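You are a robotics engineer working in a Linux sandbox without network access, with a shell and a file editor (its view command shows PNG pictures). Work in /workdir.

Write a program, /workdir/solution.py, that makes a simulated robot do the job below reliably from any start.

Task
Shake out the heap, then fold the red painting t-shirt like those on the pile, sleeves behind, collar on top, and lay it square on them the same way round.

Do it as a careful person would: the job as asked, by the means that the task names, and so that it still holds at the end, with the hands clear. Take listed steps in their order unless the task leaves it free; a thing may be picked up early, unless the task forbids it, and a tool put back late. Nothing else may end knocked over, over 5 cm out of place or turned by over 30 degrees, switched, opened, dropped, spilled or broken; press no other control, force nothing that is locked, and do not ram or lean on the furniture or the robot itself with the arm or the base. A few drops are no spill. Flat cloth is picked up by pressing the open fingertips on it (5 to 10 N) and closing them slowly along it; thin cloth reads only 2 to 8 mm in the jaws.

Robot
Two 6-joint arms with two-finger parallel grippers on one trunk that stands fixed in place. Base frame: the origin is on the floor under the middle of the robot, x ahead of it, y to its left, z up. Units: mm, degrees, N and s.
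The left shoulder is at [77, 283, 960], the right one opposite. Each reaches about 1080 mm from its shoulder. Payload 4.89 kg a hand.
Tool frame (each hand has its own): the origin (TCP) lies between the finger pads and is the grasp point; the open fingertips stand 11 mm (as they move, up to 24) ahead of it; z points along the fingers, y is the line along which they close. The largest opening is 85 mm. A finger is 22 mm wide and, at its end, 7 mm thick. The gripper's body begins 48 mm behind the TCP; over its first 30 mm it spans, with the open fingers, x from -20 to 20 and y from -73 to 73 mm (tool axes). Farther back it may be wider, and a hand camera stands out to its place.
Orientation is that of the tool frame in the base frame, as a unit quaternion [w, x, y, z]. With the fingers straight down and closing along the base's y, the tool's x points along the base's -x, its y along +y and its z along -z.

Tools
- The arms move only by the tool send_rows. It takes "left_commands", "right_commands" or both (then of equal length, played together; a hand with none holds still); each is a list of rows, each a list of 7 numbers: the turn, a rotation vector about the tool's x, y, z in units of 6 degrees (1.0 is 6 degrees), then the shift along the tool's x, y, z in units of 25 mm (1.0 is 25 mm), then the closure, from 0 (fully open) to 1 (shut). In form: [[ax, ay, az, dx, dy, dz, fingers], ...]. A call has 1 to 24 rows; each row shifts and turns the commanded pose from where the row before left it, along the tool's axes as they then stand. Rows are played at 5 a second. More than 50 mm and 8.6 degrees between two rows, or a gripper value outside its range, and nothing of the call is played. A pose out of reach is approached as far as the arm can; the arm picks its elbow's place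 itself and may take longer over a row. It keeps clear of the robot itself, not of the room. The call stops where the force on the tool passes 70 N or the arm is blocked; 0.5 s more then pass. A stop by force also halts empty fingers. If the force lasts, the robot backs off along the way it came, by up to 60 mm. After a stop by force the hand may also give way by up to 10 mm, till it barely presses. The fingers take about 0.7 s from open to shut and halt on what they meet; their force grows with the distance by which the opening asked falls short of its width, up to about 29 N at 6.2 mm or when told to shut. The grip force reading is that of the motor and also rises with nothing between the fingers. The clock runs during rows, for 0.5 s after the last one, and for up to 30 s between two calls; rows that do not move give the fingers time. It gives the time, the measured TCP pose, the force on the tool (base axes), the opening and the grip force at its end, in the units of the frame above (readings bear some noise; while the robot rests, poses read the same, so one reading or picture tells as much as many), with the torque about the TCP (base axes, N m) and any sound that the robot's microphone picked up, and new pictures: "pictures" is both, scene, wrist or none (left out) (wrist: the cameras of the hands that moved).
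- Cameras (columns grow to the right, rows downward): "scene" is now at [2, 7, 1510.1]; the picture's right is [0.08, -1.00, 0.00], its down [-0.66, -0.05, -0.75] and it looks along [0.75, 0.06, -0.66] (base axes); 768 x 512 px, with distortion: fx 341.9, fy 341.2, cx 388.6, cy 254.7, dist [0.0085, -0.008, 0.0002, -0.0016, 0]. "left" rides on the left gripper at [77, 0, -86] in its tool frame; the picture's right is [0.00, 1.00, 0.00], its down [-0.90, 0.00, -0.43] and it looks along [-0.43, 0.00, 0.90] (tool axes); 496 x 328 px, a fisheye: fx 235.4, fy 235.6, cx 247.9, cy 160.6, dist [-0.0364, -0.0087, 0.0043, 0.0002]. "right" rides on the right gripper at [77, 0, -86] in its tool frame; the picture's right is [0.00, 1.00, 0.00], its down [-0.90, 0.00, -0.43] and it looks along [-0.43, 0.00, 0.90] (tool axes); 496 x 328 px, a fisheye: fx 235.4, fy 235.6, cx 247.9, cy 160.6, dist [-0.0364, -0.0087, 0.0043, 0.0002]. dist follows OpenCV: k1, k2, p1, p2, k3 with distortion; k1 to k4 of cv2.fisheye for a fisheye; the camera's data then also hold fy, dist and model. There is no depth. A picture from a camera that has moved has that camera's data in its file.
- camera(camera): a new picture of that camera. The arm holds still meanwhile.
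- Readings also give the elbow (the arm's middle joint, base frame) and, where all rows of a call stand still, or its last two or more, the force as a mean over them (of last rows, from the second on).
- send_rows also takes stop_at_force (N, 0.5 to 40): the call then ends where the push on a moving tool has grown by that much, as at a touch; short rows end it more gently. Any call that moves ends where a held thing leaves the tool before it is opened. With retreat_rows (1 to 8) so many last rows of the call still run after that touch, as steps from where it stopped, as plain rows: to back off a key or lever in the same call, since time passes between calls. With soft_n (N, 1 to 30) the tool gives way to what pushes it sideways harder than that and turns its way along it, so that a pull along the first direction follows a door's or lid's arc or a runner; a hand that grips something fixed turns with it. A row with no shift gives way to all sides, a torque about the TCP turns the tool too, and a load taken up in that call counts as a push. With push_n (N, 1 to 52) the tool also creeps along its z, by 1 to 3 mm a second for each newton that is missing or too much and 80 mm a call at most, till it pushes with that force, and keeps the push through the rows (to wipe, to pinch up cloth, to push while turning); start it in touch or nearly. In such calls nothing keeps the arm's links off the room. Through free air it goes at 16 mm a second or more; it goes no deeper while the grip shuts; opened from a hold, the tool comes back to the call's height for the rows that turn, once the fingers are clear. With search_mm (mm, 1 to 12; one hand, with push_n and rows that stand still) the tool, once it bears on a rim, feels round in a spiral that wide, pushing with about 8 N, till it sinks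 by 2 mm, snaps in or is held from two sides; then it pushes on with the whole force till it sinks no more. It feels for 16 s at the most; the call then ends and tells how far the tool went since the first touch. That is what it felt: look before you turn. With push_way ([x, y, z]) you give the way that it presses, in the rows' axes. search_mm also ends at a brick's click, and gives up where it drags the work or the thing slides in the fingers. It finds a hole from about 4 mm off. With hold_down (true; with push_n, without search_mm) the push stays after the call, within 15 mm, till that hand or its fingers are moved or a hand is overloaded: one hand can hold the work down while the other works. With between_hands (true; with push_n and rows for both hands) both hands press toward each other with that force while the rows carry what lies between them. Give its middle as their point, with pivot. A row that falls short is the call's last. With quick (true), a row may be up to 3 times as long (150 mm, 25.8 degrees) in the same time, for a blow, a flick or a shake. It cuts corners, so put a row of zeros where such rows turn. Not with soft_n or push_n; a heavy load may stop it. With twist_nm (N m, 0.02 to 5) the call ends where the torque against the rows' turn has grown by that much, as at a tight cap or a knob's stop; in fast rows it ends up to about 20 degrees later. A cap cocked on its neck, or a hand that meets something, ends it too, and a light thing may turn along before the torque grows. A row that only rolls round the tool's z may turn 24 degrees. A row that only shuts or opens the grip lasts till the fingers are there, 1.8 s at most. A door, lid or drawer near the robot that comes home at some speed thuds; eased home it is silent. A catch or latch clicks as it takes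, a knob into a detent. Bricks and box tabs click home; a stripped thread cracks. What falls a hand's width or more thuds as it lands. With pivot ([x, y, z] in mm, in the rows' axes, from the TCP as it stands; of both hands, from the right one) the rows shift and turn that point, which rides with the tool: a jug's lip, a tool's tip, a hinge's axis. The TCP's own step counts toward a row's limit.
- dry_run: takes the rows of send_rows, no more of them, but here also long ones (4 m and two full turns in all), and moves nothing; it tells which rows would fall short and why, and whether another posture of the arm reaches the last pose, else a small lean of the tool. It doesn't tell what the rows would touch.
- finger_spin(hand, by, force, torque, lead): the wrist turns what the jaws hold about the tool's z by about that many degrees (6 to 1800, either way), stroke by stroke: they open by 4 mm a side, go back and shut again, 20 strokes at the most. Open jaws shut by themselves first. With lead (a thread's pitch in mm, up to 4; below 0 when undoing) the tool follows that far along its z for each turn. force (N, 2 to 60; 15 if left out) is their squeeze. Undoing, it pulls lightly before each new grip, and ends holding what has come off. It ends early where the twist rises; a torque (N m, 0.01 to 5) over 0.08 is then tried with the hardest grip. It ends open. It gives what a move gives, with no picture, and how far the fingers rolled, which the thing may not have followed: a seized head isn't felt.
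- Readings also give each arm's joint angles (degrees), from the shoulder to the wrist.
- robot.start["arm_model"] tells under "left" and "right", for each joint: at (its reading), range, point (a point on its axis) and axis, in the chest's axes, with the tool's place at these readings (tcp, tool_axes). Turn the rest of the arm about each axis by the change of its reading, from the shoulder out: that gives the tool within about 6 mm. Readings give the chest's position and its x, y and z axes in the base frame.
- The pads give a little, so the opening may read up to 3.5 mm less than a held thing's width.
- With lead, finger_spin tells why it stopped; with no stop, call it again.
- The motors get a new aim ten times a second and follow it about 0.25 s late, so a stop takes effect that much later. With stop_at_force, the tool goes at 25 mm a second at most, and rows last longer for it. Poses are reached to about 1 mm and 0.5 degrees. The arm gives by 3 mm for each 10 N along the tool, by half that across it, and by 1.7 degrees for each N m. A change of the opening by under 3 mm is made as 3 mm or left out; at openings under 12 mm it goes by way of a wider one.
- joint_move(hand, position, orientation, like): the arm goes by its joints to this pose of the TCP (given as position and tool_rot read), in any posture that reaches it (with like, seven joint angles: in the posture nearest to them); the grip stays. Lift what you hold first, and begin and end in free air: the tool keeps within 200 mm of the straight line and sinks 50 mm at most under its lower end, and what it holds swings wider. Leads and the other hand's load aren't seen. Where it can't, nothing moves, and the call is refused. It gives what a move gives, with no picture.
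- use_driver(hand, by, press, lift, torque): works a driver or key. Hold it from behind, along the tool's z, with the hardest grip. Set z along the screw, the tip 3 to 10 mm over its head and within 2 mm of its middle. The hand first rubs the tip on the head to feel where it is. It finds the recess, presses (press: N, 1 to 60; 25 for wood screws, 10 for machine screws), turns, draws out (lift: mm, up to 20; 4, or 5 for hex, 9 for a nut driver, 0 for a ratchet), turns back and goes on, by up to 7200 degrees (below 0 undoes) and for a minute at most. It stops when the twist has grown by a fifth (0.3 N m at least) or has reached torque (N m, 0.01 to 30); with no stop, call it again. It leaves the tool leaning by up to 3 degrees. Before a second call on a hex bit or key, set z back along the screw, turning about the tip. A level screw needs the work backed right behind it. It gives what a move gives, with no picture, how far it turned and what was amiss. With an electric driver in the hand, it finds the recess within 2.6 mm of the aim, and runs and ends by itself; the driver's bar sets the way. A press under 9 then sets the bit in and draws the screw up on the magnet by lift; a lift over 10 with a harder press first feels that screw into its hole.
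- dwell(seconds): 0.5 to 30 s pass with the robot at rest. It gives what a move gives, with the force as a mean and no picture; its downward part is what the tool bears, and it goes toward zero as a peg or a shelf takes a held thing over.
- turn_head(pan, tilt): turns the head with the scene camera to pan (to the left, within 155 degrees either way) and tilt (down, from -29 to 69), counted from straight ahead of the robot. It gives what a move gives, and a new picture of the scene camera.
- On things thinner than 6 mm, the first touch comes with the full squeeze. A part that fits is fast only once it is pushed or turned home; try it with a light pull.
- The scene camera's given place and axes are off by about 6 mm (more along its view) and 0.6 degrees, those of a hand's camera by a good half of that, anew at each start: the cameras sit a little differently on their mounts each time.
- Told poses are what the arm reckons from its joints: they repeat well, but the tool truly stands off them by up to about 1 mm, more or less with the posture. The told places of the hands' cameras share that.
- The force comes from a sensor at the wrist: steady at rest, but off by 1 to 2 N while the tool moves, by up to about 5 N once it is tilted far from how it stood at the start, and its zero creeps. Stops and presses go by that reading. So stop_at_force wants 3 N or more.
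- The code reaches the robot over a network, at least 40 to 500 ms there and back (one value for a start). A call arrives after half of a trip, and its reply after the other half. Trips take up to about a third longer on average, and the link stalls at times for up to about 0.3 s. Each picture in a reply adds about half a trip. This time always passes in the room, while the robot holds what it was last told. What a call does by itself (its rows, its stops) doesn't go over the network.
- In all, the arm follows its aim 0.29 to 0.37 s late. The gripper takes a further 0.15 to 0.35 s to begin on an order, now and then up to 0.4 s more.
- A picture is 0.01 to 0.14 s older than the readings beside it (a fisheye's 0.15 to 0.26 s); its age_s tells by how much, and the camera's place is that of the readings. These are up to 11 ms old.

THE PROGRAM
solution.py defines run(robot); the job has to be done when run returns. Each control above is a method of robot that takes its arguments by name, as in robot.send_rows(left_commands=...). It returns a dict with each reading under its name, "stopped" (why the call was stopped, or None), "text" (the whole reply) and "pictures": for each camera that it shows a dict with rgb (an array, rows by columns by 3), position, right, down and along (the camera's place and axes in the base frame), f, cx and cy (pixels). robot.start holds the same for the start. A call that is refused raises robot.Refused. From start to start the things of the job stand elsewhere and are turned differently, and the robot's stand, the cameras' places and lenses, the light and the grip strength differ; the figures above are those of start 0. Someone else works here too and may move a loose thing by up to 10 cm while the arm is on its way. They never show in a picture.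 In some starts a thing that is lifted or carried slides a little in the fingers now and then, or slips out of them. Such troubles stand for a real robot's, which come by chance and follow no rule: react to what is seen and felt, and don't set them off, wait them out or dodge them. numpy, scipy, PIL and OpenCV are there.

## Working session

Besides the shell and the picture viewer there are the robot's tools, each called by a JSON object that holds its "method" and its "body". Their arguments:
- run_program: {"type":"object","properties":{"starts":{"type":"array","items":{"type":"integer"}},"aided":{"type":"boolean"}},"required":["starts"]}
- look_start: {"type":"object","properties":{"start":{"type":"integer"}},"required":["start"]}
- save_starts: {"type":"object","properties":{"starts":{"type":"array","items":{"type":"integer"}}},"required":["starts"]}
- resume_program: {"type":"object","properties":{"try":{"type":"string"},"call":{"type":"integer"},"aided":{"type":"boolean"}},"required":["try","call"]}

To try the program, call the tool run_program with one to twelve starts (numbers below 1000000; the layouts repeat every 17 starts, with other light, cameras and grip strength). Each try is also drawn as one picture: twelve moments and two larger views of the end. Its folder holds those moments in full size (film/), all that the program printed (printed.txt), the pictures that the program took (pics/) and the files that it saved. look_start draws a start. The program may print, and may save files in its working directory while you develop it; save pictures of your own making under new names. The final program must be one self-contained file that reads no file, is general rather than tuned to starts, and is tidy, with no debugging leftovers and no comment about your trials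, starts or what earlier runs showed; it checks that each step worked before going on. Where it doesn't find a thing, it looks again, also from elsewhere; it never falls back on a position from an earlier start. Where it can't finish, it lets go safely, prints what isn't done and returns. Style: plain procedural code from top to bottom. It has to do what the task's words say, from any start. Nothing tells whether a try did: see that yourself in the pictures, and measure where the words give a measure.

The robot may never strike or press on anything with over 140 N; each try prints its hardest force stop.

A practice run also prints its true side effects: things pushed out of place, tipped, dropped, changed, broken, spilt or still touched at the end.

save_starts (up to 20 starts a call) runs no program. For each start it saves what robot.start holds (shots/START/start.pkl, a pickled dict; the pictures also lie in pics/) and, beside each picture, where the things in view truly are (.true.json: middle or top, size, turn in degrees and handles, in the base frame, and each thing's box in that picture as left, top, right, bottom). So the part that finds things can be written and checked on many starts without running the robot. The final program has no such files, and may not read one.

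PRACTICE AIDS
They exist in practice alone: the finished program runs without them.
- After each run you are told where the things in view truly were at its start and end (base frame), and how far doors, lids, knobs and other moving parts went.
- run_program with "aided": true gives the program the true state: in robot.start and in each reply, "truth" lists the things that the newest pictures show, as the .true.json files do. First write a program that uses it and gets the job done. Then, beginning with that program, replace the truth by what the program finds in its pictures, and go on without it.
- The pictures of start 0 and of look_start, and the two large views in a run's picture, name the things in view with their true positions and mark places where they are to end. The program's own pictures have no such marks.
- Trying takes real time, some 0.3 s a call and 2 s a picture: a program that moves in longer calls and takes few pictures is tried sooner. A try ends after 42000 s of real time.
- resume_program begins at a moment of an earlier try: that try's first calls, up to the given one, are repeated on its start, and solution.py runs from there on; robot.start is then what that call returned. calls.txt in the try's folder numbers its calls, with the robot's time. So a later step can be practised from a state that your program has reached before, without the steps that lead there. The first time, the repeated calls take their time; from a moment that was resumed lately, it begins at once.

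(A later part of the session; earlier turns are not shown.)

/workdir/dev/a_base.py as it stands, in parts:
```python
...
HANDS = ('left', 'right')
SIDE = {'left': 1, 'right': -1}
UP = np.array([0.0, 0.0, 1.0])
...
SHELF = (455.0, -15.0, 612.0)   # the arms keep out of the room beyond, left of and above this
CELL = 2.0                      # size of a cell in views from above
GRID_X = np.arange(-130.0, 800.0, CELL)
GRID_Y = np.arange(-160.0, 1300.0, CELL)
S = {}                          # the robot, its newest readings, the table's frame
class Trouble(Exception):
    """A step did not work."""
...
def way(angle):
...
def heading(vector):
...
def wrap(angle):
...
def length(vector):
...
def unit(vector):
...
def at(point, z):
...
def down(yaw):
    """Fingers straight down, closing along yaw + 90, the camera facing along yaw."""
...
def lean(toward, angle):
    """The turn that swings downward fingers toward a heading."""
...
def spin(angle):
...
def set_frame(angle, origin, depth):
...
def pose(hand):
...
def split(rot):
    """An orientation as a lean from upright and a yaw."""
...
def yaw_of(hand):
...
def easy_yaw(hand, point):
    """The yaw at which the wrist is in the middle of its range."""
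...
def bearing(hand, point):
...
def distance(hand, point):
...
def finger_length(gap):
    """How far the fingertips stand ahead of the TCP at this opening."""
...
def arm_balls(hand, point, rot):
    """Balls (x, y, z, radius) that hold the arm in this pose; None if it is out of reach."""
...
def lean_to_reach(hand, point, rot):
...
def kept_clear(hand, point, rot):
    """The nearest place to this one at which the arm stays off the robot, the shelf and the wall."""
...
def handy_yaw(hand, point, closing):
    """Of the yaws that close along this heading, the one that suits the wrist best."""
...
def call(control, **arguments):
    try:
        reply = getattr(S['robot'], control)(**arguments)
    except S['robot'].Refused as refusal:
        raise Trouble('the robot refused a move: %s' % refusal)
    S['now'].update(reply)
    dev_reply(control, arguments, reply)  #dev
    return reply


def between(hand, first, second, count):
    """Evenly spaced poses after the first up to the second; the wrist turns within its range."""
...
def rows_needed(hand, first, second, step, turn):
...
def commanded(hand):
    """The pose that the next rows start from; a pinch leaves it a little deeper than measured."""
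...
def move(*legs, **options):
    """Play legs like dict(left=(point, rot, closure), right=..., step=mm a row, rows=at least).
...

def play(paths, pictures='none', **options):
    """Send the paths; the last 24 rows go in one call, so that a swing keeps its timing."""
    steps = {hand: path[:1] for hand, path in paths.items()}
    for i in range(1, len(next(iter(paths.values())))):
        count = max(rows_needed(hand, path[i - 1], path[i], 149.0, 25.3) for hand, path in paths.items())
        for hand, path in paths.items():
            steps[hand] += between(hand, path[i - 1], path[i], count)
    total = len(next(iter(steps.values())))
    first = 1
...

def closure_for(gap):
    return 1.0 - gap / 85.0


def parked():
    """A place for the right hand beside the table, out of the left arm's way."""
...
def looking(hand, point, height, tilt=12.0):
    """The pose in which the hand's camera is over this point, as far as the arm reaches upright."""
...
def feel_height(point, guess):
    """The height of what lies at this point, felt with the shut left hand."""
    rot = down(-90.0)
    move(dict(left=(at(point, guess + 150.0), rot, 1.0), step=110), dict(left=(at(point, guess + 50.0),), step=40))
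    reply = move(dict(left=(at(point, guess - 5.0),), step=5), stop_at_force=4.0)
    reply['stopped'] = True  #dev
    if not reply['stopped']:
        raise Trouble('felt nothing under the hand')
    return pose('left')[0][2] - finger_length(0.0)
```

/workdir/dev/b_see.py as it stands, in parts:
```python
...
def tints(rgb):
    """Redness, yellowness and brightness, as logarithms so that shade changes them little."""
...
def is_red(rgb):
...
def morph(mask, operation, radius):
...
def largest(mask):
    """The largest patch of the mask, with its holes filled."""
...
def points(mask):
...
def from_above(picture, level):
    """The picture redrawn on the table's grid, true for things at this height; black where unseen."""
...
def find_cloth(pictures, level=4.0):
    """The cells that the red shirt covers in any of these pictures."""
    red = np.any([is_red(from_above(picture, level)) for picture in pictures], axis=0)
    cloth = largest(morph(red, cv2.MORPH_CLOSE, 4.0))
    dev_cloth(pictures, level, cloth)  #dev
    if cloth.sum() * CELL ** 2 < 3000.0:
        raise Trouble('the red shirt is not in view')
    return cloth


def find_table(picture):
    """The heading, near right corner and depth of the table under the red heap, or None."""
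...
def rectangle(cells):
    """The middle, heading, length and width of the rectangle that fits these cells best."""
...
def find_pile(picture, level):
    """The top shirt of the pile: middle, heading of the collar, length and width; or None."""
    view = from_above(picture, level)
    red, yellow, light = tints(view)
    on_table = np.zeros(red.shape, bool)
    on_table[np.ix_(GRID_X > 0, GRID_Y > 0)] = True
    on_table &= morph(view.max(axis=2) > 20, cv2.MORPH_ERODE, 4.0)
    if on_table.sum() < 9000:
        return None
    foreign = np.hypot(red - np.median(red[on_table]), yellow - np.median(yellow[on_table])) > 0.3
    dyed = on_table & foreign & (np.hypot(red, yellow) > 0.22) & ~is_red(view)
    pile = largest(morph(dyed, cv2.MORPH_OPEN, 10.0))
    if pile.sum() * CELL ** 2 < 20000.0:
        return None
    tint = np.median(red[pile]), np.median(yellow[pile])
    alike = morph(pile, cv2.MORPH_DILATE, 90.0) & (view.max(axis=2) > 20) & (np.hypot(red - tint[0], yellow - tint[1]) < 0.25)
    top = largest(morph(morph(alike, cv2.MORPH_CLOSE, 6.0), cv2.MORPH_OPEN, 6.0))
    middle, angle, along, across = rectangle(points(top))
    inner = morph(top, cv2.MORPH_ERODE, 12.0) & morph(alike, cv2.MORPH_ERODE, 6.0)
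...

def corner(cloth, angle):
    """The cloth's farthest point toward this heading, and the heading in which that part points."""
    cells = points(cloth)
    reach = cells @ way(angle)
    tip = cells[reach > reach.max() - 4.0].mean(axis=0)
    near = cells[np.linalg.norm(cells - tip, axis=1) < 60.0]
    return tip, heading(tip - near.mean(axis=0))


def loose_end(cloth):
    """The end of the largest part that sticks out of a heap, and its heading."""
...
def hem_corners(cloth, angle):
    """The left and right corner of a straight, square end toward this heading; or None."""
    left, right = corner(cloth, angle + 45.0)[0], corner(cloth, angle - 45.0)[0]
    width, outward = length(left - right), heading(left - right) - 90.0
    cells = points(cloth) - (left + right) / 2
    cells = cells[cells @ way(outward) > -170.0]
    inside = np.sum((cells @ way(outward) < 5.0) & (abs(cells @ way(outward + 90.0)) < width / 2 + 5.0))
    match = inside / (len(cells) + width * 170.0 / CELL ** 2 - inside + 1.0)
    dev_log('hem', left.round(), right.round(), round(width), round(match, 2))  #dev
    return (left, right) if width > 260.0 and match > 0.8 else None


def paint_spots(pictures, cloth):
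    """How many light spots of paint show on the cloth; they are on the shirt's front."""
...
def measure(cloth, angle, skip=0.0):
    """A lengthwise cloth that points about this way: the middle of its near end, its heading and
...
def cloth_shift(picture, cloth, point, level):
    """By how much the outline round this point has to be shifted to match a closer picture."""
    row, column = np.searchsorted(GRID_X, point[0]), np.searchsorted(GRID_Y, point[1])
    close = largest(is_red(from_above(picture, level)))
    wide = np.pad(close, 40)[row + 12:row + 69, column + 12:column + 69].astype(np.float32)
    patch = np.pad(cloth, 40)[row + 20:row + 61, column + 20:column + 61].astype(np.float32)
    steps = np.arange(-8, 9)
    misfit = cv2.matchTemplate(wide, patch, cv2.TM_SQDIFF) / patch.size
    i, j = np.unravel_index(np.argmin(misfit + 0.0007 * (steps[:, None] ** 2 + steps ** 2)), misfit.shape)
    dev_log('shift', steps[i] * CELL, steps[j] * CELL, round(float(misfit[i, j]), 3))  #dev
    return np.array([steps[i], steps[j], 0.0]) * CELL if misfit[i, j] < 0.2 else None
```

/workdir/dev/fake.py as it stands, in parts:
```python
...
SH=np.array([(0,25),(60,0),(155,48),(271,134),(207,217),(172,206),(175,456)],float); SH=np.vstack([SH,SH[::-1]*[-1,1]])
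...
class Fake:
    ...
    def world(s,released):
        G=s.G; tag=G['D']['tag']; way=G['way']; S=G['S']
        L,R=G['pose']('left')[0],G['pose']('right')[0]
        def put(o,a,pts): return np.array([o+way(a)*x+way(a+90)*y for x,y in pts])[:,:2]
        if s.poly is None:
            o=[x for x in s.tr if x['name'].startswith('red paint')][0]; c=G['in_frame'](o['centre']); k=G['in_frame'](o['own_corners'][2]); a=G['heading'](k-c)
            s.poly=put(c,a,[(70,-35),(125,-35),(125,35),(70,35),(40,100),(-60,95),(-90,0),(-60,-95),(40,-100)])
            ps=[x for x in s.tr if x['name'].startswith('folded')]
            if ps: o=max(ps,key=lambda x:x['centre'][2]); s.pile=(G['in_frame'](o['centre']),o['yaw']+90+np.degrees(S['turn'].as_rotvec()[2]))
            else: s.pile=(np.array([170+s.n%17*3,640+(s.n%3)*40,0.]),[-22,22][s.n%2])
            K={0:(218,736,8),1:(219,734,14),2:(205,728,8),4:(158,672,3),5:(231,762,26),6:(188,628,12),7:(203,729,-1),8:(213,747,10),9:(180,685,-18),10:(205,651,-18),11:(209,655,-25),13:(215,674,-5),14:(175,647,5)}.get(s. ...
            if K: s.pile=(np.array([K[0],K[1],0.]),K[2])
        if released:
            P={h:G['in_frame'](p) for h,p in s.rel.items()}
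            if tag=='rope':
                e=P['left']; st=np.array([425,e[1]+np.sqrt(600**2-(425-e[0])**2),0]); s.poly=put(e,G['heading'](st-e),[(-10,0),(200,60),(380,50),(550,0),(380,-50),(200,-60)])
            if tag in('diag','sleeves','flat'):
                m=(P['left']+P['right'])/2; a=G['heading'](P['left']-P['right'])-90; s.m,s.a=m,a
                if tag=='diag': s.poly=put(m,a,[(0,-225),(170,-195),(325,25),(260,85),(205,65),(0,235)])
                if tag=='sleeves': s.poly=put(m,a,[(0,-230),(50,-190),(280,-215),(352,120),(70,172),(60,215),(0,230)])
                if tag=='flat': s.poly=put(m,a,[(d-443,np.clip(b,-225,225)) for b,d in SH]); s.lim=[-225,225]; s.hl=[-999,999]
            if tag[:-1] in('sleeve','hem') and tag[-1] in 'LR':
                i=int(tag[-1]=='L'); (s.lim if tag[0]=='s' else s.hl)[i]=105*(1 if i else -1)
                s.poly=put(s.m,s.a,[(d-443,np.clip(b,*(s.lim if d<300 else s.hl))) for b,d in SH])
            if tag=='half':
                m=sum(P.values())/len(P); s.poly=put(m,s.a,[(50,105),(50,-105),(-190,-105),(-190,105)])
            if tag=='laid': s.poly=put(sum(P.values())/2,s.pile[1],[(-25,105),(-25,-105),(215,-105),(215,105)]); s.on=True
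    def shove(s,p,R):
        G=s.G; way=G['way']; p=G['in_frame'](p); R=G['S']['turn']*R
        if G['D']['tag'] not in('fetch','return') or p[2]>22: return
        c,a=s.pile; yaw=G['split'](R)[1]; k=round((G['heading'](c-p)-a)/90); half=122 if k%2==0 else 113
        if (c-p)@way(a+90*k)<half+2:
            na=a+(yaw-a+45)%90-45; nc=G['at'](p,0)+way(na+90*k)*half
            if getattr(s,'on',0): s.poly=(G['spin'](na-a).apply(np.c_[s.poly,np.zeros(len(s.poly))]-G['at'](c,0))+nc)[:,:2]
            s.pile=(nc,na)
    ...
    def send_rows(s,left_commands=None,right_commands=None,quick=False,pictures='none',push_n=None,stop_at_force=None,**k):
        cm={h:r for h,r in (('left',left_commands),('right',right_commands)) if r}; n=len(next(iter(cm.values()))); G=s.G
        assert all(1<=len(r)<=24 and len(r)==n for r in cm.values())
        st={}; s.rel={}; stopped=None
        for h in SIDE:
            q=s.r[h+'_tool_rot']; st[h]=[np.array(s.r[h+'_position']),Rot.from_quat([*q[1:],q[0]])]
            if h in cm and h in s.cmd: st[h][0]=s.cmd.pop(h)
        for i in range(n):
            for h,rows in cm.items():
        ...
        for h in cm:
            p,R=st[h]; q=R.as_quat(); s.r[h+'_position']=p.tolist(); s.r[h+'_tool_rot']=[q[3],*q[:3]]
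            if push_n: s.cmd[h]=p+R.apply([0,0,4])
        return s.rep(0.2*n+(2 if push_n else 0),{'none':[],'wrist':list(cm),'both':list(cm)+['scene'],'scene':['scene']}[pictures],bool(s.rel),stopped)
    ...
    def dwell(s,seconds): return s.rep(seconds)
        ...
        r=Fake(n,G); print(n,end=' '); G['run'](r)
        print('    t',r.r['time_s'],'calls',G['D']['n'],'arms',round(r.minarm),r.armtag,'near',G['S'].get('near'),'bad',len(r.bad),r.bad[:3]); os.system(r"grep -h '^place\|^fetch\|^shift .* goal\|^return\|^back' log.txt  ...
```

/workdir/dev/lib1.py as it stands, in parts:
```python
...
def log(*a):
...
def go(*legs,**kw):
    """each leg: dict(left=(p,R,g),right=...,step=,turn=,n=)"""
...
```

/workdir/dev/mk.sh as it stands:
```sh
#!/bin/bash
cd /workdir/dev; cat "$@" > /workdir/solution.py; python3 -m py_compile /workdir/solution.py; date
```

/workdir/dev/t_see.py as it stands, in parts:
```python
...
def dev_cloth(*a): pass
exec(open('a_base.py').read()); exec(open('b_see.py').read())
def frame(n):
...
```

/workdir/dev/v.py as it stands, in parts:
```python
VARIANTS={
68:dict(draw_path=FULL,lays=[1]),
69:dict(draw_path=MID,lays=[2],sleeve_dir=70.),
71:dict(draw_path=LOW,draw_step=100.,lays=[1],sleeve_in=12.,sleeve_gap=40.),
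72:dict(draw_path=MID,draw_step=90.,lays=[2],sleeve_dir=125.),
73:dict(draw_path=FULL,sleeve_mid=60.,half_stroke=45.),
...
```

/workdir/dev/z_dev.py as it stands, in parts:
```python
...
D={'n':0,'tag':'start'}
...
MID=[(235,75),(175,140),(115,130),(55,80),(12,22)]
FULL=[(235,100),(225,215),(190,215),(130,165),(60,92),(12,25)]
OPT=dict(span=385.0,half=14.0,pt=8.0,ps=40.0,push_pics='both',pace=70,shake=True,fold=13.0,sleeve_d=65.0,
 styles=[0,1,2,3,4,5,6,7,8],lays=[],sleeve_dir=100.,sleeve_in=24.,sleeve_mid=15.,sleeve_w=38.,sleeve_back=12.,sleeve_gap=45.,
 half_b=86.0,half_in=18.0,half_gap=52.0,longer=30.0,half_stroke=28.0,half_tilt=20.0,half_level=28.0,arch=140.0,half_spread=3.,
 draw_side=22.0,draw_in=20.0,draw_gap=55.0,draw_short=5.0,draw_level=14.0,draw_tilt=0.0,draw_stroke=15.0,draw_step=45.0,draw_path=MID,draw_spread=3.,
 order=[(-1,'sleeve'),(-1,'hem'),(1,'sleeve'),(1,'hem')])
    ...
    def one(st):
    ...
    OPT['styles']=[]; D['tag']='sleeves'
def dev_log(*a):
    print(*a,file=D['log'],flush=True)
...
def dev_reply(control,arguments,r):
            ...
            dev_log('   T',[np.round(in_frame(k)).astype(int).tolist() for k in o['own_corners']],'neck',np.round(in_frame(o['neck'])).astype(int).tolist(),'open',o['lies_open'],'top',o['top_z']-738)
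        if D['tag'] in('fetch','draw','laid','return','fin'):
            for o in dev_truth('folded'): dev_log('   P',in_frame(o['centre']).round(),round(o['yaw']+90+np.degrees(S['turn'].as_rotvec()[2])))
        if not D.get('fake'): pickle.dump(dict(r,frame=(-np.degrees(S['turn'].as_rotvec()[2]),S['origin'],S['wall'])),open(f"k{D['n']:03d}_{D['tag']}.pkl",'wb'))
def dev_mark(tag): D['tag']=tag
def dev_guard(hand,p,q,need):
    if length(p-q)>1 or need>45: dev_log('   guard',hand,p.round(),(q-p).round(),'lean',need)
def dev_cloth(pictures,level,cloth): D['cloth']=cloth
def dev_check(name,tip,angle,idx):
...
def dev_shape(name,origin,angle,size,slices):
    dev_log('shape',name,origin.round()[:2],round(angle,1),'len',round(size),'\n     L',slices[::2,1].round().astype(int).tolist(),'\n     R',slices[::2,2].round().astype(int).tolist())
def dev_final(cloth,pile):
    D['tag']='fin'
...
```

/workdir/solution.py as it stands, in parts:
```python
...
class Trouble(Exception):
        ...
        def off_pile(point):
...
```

View /tmp/m.png

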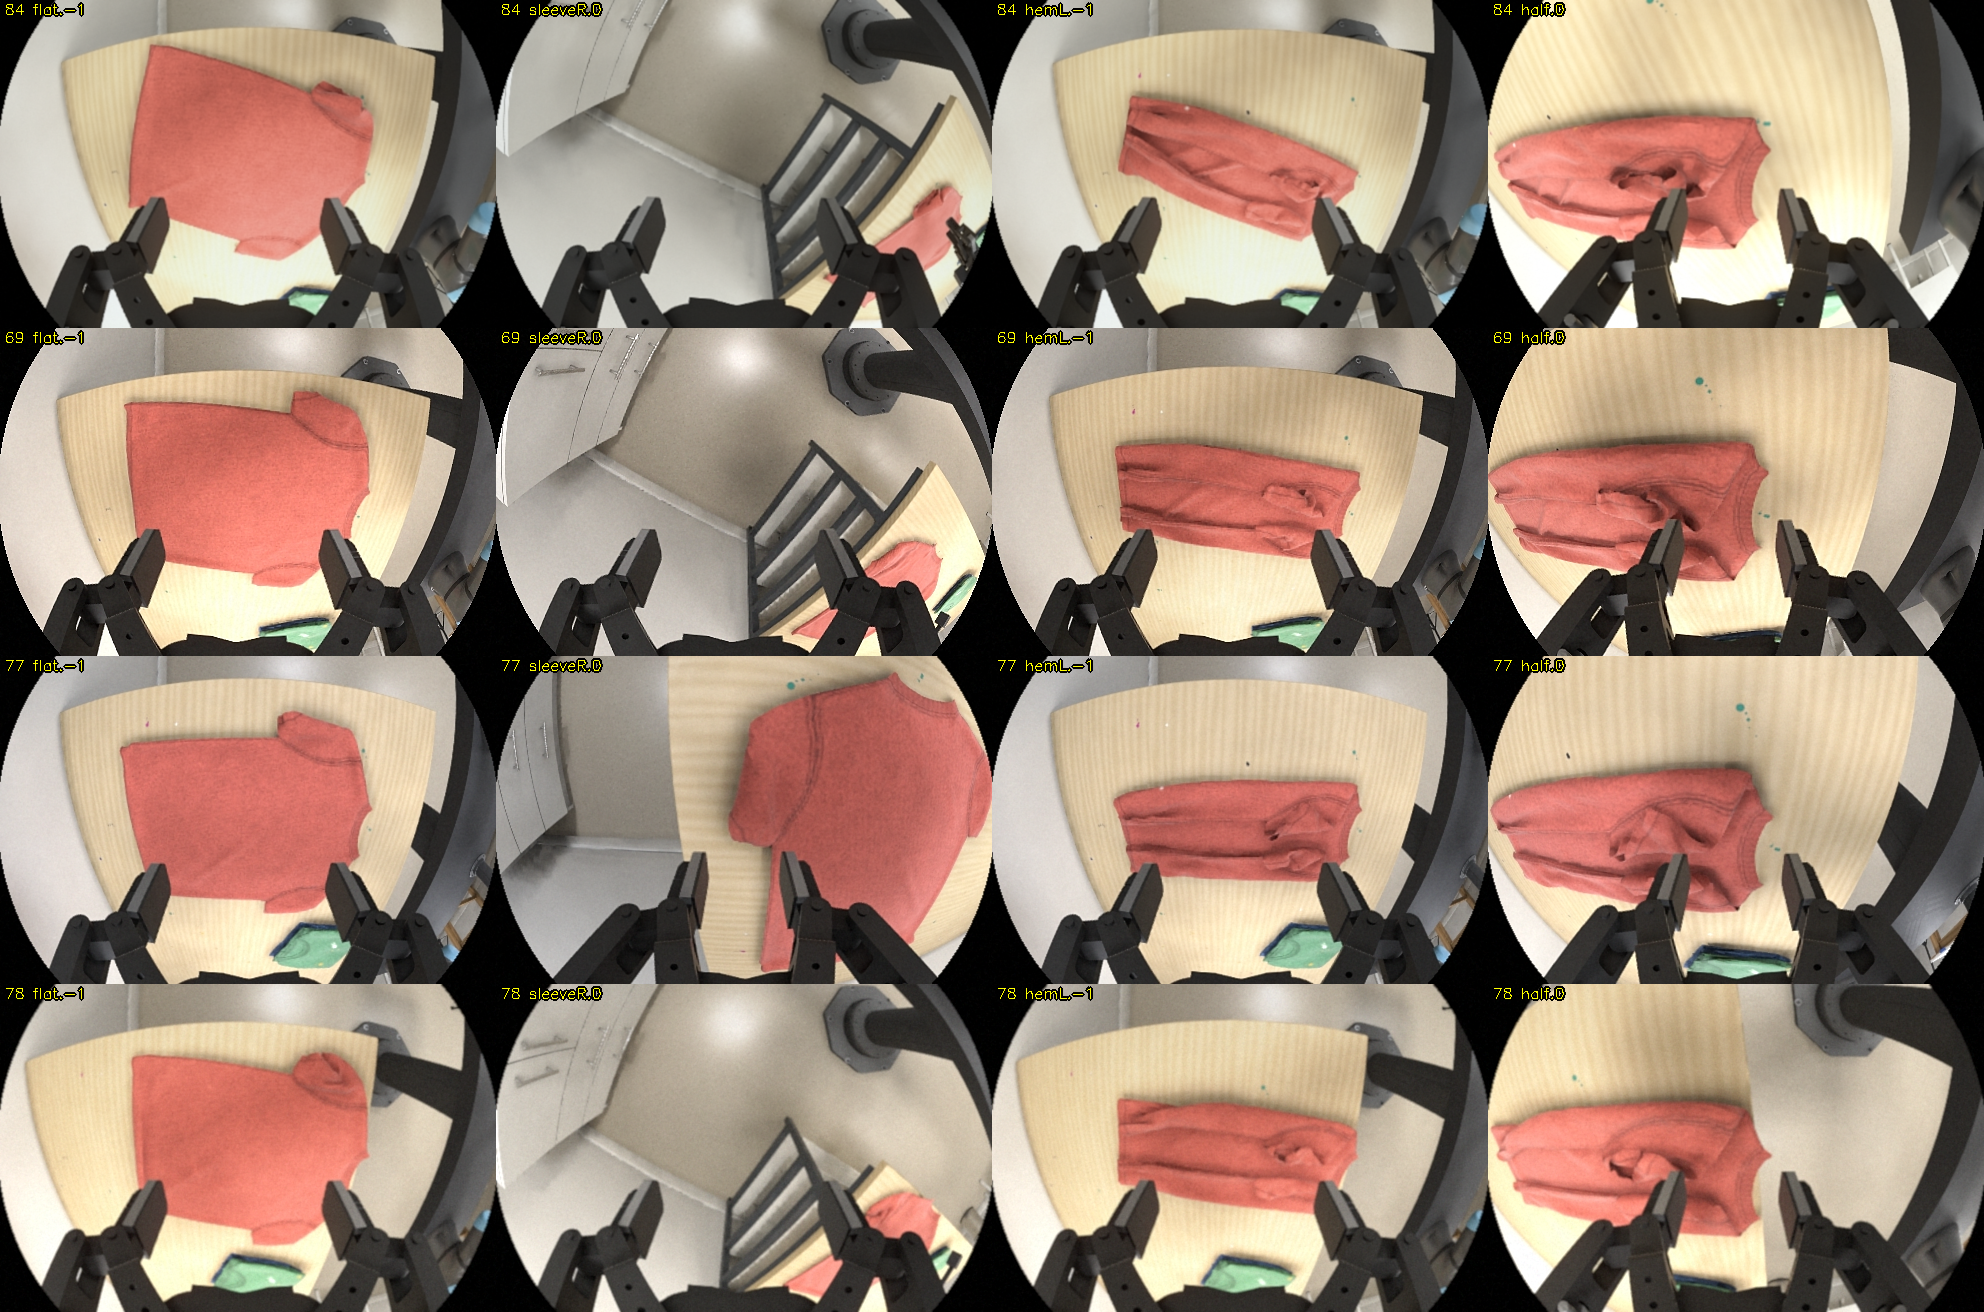

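```bash
cd /workdir/dev; python3 - <<'E'
import glob,re,numpy as np
def arr(s): return np.array(s.split(),float)
for d in sorted(glob.glob('/workdir/runs/01[12]_start*')+glob.glob('/workdir/runs/008_start*')):
    try: L=open(d+'/log.txt').read()
    except: continue
    c=re.findall(r'#\d+ rope .*\n(?:   T.*\n)?check left \[(.*?)\].*\ncheck right \[(.*?)\]',L)
    ropes=[round(np.linalg.norm(arr(a)-arr(b))) for a,b in c]
    flat=re.findall(r'shape flat .* len (\d+)',L)
    piles=[(arr(m[0])[:2],float(m[1]),arr(m[2])) for m in re.findall(r'\npile \[(.*?)\] (\S+) \[(.*?)\]',L)]
    bias=[]
    for m in re.finditer(r'   P \[(.*?)\] (\S+)\n   P \[(.*?)\] (\S+)\npile \[(.*?)\] (\S+)',L):
        t=max([(arr(m[1]),float(m[2])),(arr(m[3]),float(m[4]))],key=lambda x:x[0][2]); a=np.radians(t[1]); e=arr(m[5])[:2]-t[0][:2]
        bias.append((round(e@[np.cos(a),np.sin(a)]),round(e@[-np.sin(a),np.cos(a)]),round(float(m[6])-t[1])))
    hem=re.findall(r'\nhem .* (\d+) (\S+)\n',L)
    print(d[-11:],'rope',ropes,'flat',flat,'hem',[h[0]+'/'+h[1] for h in hem],'pile',[p[0].astype(int).tolist() for p in piles[1:3]],piles[1][2] if len(piles)>1 else '','bias',bias)
E
```

```text
008_start17 rope [] flat ['382', '456'] hem ['202/0.61', '344/0.98', '334/1.0'] pile [[213, 736]] [226. 206.] bias []
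008_start19 rope [] flat ['370', '422'] hem ['397/0.38', '212/0.65', '345/1.02', '338/0.99'] pile [[201, 728]] [225. 204.] bias []
008_start23 rope [] flat ['440'] hem ['150/0.53', '347/0.99'] pile [[183, 629]] [223. 205.] bias []
008_start24 rope [] flat ['355', '444'] hem ['385/0.49', '248/0.72', '347/1.0', '331/0.99'] pile [[201, 732]] [220. 200.] bias []
008_start25 rope [] flat ['354', '405'] hem ['248/0.74', '339/0.99', '324/0.99'] pile [[208, 747]] [229. 205.] bias []
008_start26 rope [] flat ['351', '444'] hem ['66/0.29', '342/1.0', '332/1.0'] pile [[179, 685]] [225. 205.] bias []
008_start28 rope [] flat ['380', '438'] hem ['245/0.74', '341/0.98', '333/0.96'] pile [[208, 654]] [225. 204.] bias []
008_start30 rope [] flat ['335', '317'] hem ['354/1.03', '346/0.8'] pile [[211, 674]] [227. 206.] bias []
008_start35 rope [] flat ['374', '429'] hem ['110/0.26', '349/1.0', '324/1.02'] pile [[213, 733]] [228. 204.] bias []
008_start38 rope [] flat ['358', '431'] hem ['119/0.48', '315/0.98', '315/0.99'] pile [[161, 670]] [228. 206.] bias []
008_start39 rope [] flat ['430'] hem ['256/0.77', '325/0.89'] pile [[231, 756]] [227. 203.] bias []
008_start48 rope [] flat ['356', '438'] hem ['339/1.02', '336/1.02'] pile [[171, 643]] [223. 202.] bias []
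011_start51 rope [482] flat ['380', '359'] hem ['244/0.71', '343/0.93', '346/0.96', '358/0.9'] pile [[208, 722], [207, 723]] [222. 201.] bias [(-5, 1, -2), (-3, -2, -2)]
011_start53 rope [467] flat ['461'] hem ['250/0.73', '339/0.94', '337/1.04'] pile [[193, 723], [194, 724]] [224. 202.] bias [(-1, 1, -1), (-1, -1, -2)]
011_start55 rope [502] flat ['368', '325'] hem ['247/0.72', '326/0.91', '325/0.92', '320/0.93'] pile [[170, 690], [168, 690]] [230. 206.] bias [(-3, 2, -2), (-1, -1, -3)]
011_start56 rope [499] flat ['430'] hem ['246/0.7', '347/1.0', '335/0.98'] pile [[215, 746], [215, 746]] [225. 204.] bias [(-6, 2, -1), (-6, -1, -1)]
011_start57 rope [469] flat ['477'] hem ['243/0.74', '337/1.0', '330/1.01'] pile [[181, 629], [181, 630]] [227. 206.] bias [(0, 2, -2), (-1, 1, -2)]
011_start59 rope [500] flat ['445'] hem ['244/0.73', '308/0.95', '302/0.96'] pile [[200, 746]] [222. 201.] bias []
011_start60 rope [517] flat ['472'] hem ['247/0.72', '348/0.98', '333/1.0'] pile [[193, 680], [191, 682]] [223. 203.] bias [(0, -2, -3), (2, -6, -2)]
011_start61 rope [517] flat ['437'] hem ['224/0.62', '330/0.93', '318/1.01'] pile [[193, 652], [193, 652]] [228. 207.] bias [(-6, 3, -2), (-5, 2, -3)]
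011_start62 rope [509] flat ['452'] hem ['249/0.73', '348/0.89', '335/1.0'] pile [[203, 671], [204, 669]] [232. 210.] bias [(-7, 0, -2), (-7, 2, -2)]
011_start64 rope [494] flat ['416', '389'] hem ['251/0.75', '319/0.93', '335/0.98', '335/0.96'] pile [[184, 680], [185, 681]] [224. 203.] bias [(-5, 3, -2), (-5, 0, -2)]
011_start65 rope [481] flat ['456'] hem ['247/0.72', '347/0.99', '337/1.02'] pile [[168, 653], [169, 653]] [223. 202.] bias [(-2, 3, -2), (-2, 2, -2)]
011_start67 rope [520] flat ['469'] hem ['259/0.75', '347/0.98', '350/1.02'] pile [[206, 784], [205, 784]] [230. 209.] bias [(-2, 5, -1), (0, 4, -2), (-2, 3, -1)]
012_start68 rope [513] flat [] hem [] pile [[204, 723]] [229. 208.] bias []
012_start69 rope [519] flat ['476'] hem ['226/0.69', '334/1.01'] pile [[224, 749], [224, 752]] [227. 206.] bias [(-4, 6, -1), (-5, 4, -1)]
012_start71 rope [489] flat [] hem [] pile [[180, 701]] [219. 199.] bias []
012_start72 rope [502] flat [] hem [] pile [[180, 703]] [227. 206.] bias []
012_start73 rope [480] flat [] hem [] pile [[210, 740]] [225. 204.] bias []
012_start75 rope [490] flat ['472'] hem ['168/0.56', '341/1.01'] pile [[232, 715], [232, 715]] [224. 203.] bias [(-3, 5, -2), (-2, 5, -1)]
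012_start76 rope [500] flat [] hem [] pile [[201, 751]] [228. 207.] bias []
012_start77 rope [538] flat ['480'] hem ['255/0.73', '352/0.99'] pile [[183, 680], [183, 680]] [227. 206.] bias [(-8, -4, -2), (-8, -2, -2)]
012_start78 rope [501, 558] flat ['470'] hem ['212/0.61', '343/1.03'] pile [[199, 633], [199, 633]] [228. 207.] bias [(-4, -4, -2), (-6, -4, -2)]
012_start79 rope [488] flat [] hem [] pile [[212, 650]] [221. 201.] bias []
012_start82 rope [489] flat [] hem [] pile [[160, 641]] [223. 202.] bias []
012_start84 rope [480] flat ['474'] hem ['248/0.7', '362/1.02'] pile [[191, 794], [192, 796]] [231. 209.] bias [(-1, 4, -2), (0, 2, -2), (-1, 2, -2)]
```

```bash
cd /workdir/dev; for f in a_base b_see c_steps z_dev v; do cp $f.py ${f}_012.py; done
python3 - <<'E'
import re
a=open('a_base.py').read()
a=a.replace('''    except S['robot'].Refused as refusal:
        raise Trouble('the robot refused a move: %s' % refusal)
''','''    except S['robot'].Refused as refusal:
        S['now'].update(S['robot'].dwell(seconds=0.5))
        raise Trouble('the robot refused a move: %s' % refusal)
''')
old=a[a.index('def play('):a.index('def closure_for')]
new='''def send(rows, pictures='none', **options):
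    """Send rows of (turn in degrees, shift in mm, closure), both in the axes of each hand's tool."""
    commands = {hand + '_commands': [[*map(float, turn / 6.0), *map(float, shift / 25.0), float(closure)]
                                     for turn, shift, closure in each] for hand, each in rows.items()}
    if any(length(turn) > 8.5 or length(shift) > 49.7 for each in rows.values() for turn, shift, _ in each):
        options['quick'] = True
    for hand, each in rows.items():
        S['pressed'][hand], S['closure'][hand] = 0.0, each[-1][2]
    reply = call('send_rows', pictures=pictures, **commands, **options)
    if reply['stopped'] and 'stop_at_force' not in options:
        raise Trouble('a move was stopped: %s' % reply['stopped'])
    return reply


def play(paths, pictures='none', **options):
    """Send the paths in short calls; the last 14 rows go in one, so that a swing keeps its timing."""
    steps = {hand: path[:1] for hand, path in paths.items()}
    for i in range(1, len(next(iter(paths.values())))):
        count = max(rows_needed(hand, path[i - 1], path[i], 149.0, 25.3) for hand, path in paths.items())
        for hand, path in paths.items():
            steps[hand] += between(hand, path[i - 1], path[i], count)
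    total = len(next(iter(steps.values())))
    first = 1
    for last in sorted(range(total, 1, -14)):
        rows = {}
        for hand in steps:
            poses = [commanded(hand)] + steps[hand][first:last]
            rows[hand] = [(np.degrees((old[1].inv() * new[1]).as_rotvec()), old[1].inv().apply(new[0] - old[0]), new[2])
                          for old, new in zip(poses, poses[1:])]
        reply = send(rows, pictures if last == total else 'none', **options)
        if reply['stopped']:
            break
        if any(length(pose(hand)[0] - steps[hand][last - 1][0]) > 20.0 for hand in steps):
            raise Trouble('an arm fell short')
        first = last
    return reply


'''
a=a.replace(old,new)
a=a.replace('''    reply['stopped'] = True  #dev
''','')
a=a.replace('''    return pose('left')[0][2] - finger_length(0.0)
''','''    return pose('left')[0][2] - finger_length(0.0)

''').rstrip('\n')+'\n\n\n'
open('a_base.py','w').write(a)

b=open('b_see.py').read()
b=b.replace('''        raise Trouble('the red shirt is not in view')
    return cloth
''','''        raise Trouble('the red shirt is not in view')
    S['shirt'] = points(cloth).mean(axis=0)
    return cloth
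''')
b=b.replace("width > 260.0 and match > 0.8 else","width > 285.0 and match > 0.84 else")
b=b.replace('''    return np.array([steps[i], steps[j], 0.0]) * CELL if misfit[i, j] < 0.2 else None
''','''    return np.array([steps[i], steps[j], 0.0]) * CELL, misfit[i, j]
''').replace('''"""By how much the outline round this point has to be shifted to match a closer picture."""''','''"""By how much the outline round this point has to be shifted to match a closer picture,
    and the share that then still differs."""''')
b=b.replace('''def corner(cloth, angle):''','''def off_pile(cells):
    """How far these points lie outside the pile's outline; below zero on it."""
    pile = S['pile']
    return np.maximum(abs((cells - pile['middle']) @ way(pile['angle'])) - pile['length'] / 2,
                      abs((cells - pile['middle']) @ way(pile['angle'] + 90.0)) - pile['width'] / 2)


def pile_showing(picture, cloth):
    """The area of the pile's top shirt that shows well outside the red one."""
    view = from_above(picture, S['pile_top'] - 5.0)
    red, yellow, _ = tints(view)
    alike = (view.max(axis=2) > 20) & (np.hypot(red - S['pile']['tint'][0], yellow - S['pile']['tint'][1]) < 0.25)
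    return np.sum(alike & morph(cloth, cv2.MORPH_DILATE, 80.0) & ~morph(cloth, cv2.MORPH_DILATE, 14.0)) * CELL ** 2


def beyond(point, angle):
    """The cells that lie beyond this point toward this heading."""
    ahead = way(angle)
    return (GRID_X[:, None] - point[0]) * ahead[0] + (GRID_Y - point[1]) * ahead[1] > 0


def on_table(cloth):
    return cloth & (GRID_X[:, None] > 8.0) & (GRID_Y > 8.0)


def corner(cloth, angle):''')
b=b.replace('''    on_table = np.zeros(red.shape, bool)
    on_table[np.ix_(GRID_X > 0, GRID_Y > 0)] = True
    on_table &= morph(view.max(axis=2) > 20, cv2.MORPH_ERODE, 4.0)
    if on_table.sum() < 9000:
        return None
    foreign = np.hypot(red - np.median(red[on_table]), yellow - np.median(yellow[on_table])) > 0.3
    dyed = on_table & foreign''','''    seen = on_table(morph(view.max(axis=2) > 20, cv2.MORPH_ERODE, 4.0))
    if seen.sum() < 9000:
        return None
    foreign = np.hypot(red - np.median(red[seen]), yellow - np.median(yellow[seen])) > 0.3
    dyed = seen & foreign''')
open('b_see.py','w').write(b)
E
cat > c_steps.py <<'E'
# ---------------------------------------------------------------- handling cloth

def lifted(hands, height=110.0):
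    return dict(step=50, **{hand: (at(pose(hand)[0], max(pose(hand)[0][2], height)),) for hand in hands})


def raised(hands, height):
    return dict(step=45, **{hand: (pose(hand)[0] + UP * height,) for hand in hands})


def opened(hands, gap=36.0):
    return dict(rows=1, **{hand: (None, None, closure_for(gap)) for hand in hands})


def survey(middle, *before, level=4.0):
    """After these legs, look down on the cloth with both hands' cameras, one from each side."""
    views = {hand: looking(hand, middle + [0.0, 215.0 * SIDE[hand], 0.0], 395.0, tilt=0.0) for hand in HANDS}
    reply = move(*before, dict(step=110, **views), dict(rows=1), pictures='wrist')
    pictures = [reply['pictures'][hand] for hand in HANDS]
    return find_cloth(pictures, level), pictures


def peer(point, height, *before):
    """After these legs, take a picture with the left hand's camera over this point."""
    views = dict(left=looking('left', point, height), right=parked(), step=110)
    return move(*before, views, dict(rows=1), pictures='wrist')['pictures']['left']


def look_for_shirt():
    """The shirt's outline; it is sought where it was last seen, then over the rest of the table."""
    for spot in (S['shirt'] + [40.0, 0.0, 0.0], at([250.0, 250.0], 0.0), at([250.0, 650.0], 0.0), at([500.0, 400.0], 0.0)):
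        picture = peer(np.maximum(spot, [100.0, 150.0, 0.0]), 345.0)
        if largest(is_red(from_above(picture, 10.0))).sum() * CELL ** 2 > 3000.0:
            cloth = find_cloth([picture], 10.0)
            if length(S['shirt'] - spot) > 110.0:
                cloth = find_cloth([peer(np.maximum(S['shirt'], [100.0, 150.0, 0.0]), 345.0)], 10.0)
            return cloth
    raise Trouble('the red shirt is not on the table')


def pinch_pose(hand, point, closing, gap, level, inward):
    """The pose with both fingertips on the cloth, turned and leaning as little as the reach needs.
    Close to the other hand, the fingers lean inward, so that the wrists stay apart."""
    poses = []
    for aside in (0.0, 15.0, -15.0, 30.0, -30.0, 45.0, -45.0, 60.0, -60.0, 90.0):
        yaw = handy_yaw(hand, point, closing + aside)
        toward = yaw if abs(wrap(yaw - (bearing(hand, point) if inward is None else inward))) < 90.0 else yaw + 180.0
        for angle in range(0 if inward is None else 9, 49, 3):
            rot = lean(toward, angle) * down(yaw)
            place = at(point, level + 11.0 * np.sin(np.radians(angle))) - rot.apply([0, 0, finger_length(gap)])
            if all(arm_balls(hand, place - rot.apply([0, 0, back]), rot) is not None for back in (-15.0, 110.0)):
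                poses.append((0.6 * abs(aside) + angle, aside, angle, place, rot))
                break
    if not poses:
        raise Trouble('the cloth is out of reach of the %s hand' % hand)
    dev_log('pose', hand, np.round(point[:2]), 'aside, lean', min(poses, key=lambda each: each[0])[1:3])  #dev
    return min(poses, key=lambda each: each[0])[1:]


def inward_headings(places):
    """For hands that work close together, the heading from each to the other."""
    if len(places) < 2 or length(places['left'] - places['right']) > 230.0:
        return dict.fromkeys(places)
    return dict(left=heading(places['right'] - places['left']), right=heading(places['left'] - places['right']))


def press_and_shut(idle, gap):
    """Bring the open fingertips to bear on the cloth and close them slowly along it. They grow longer
    as they close, so the hands rise a little meanwhile. idle is each hand's force reading in free air."""
    def push(hand):
        return S['now'][hand + '_force'][2] - idle[hand]

    def row(hand, rise, opening):
        return np.zeros(3), pose(hand)[1].inv().apply(UP * rise), closure_for(opening)

    for _ in range(7):
        rows = {hand: [row(hand, (push(hand) - 7.5) * GIVE, gap)] for hand in idle if abs(push(hand) - 7.5) > 3.7}
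        if not rows:
            break
        send(rows)
    longer = finger_length(0.0) - finger_length(gap)
    ramp = ((0.05, 0.67), (0.45, 0.33), (0.25, 0.33), (0.0, 0.0))
    send({hand: [row(hand, longer * rise, gap * opening) for rise, opening in ramp] for hand in idle})
    for hand in idle:
        S['pressed'][hand] = max(push(hand), 0.0) * GIVE


def pinch(cloth, targets, gap=45.0, level=4.0, **others):
    """Pinch up the cloth at hand: (point, closing heading). Tells by how much each hand is turned aside."""
    inward = inward_headings({hand: point for hand, (point, _) in targets.items()})
    aside, cells = {}, points(cloth)
    for attempt, gap in enumerate((gap, gap + 12.0, gap + 22.0)):
        poses = {hand: pinch_pose(hand, *target, gap, level, inward[hand]) for hand, target in targets.items()}
        above = {hand: (place - rot.apply([0, 0, 110.0]), rot, closure_for(gap)) for hand, (_, _, place, rot) in poses.items()}
        again = [opened(targets, gap), lifted(targets, level + 66.0)] if attempt else []
        reply = move(*again, dict(step=110, **above, **others), dict(rows=1), pictures='wrist')
        near, touch = {}, {}
        for hand, (aside[hand], slant, place, rot) in poses.items():
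            shift, misfit = cloth_shift(reply['pictures'][hand], cloth, targets[hand][0], level + 2.0)
            if misfit > 0.36 and slant < 25.0 and not attempt:
                raise Trouble('the cloth is no longer where it was seen')
            place = place + shift if misfit < 0.2 else place
            near[hand], touch[hand] = (place - rot.apply([0, 0, 16.0]),), (place,)
        move(dict(step=48, **near), dict(step=17, **touch))
        if attempt < OPT['by_position']:  #dev
            press_and_shut({hand: reply[hand + '_force'][2] for hand in targets}, gap)
        else:  #dev
            dev_push_pinch(targets, poses)  #dev
        targets = {hand: (point + 7.0 * unit(cells[np.linalg.norm(cells - point, axis=1) < 70.0].mean(axis=0) - point), closing)
                   for hand, (point, closing) in targets.items() if not holds(hand)}
        if not targets:
            return aside
        dev_log('MISSED', list(targets))  #dev
    raise Trouble('the fingers did not catch the cloth')


def holds(hand):
    return 0.8 < S['now'][hand + '_finger_gap'] < 22.0


def check_hold(hands):
    for hand in hands:
        if not holds(hand):
            raise Trouble('the cloth slipped from the %s hand' % hand)


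def fingertips(hand):
    point, rot = pose(hand)
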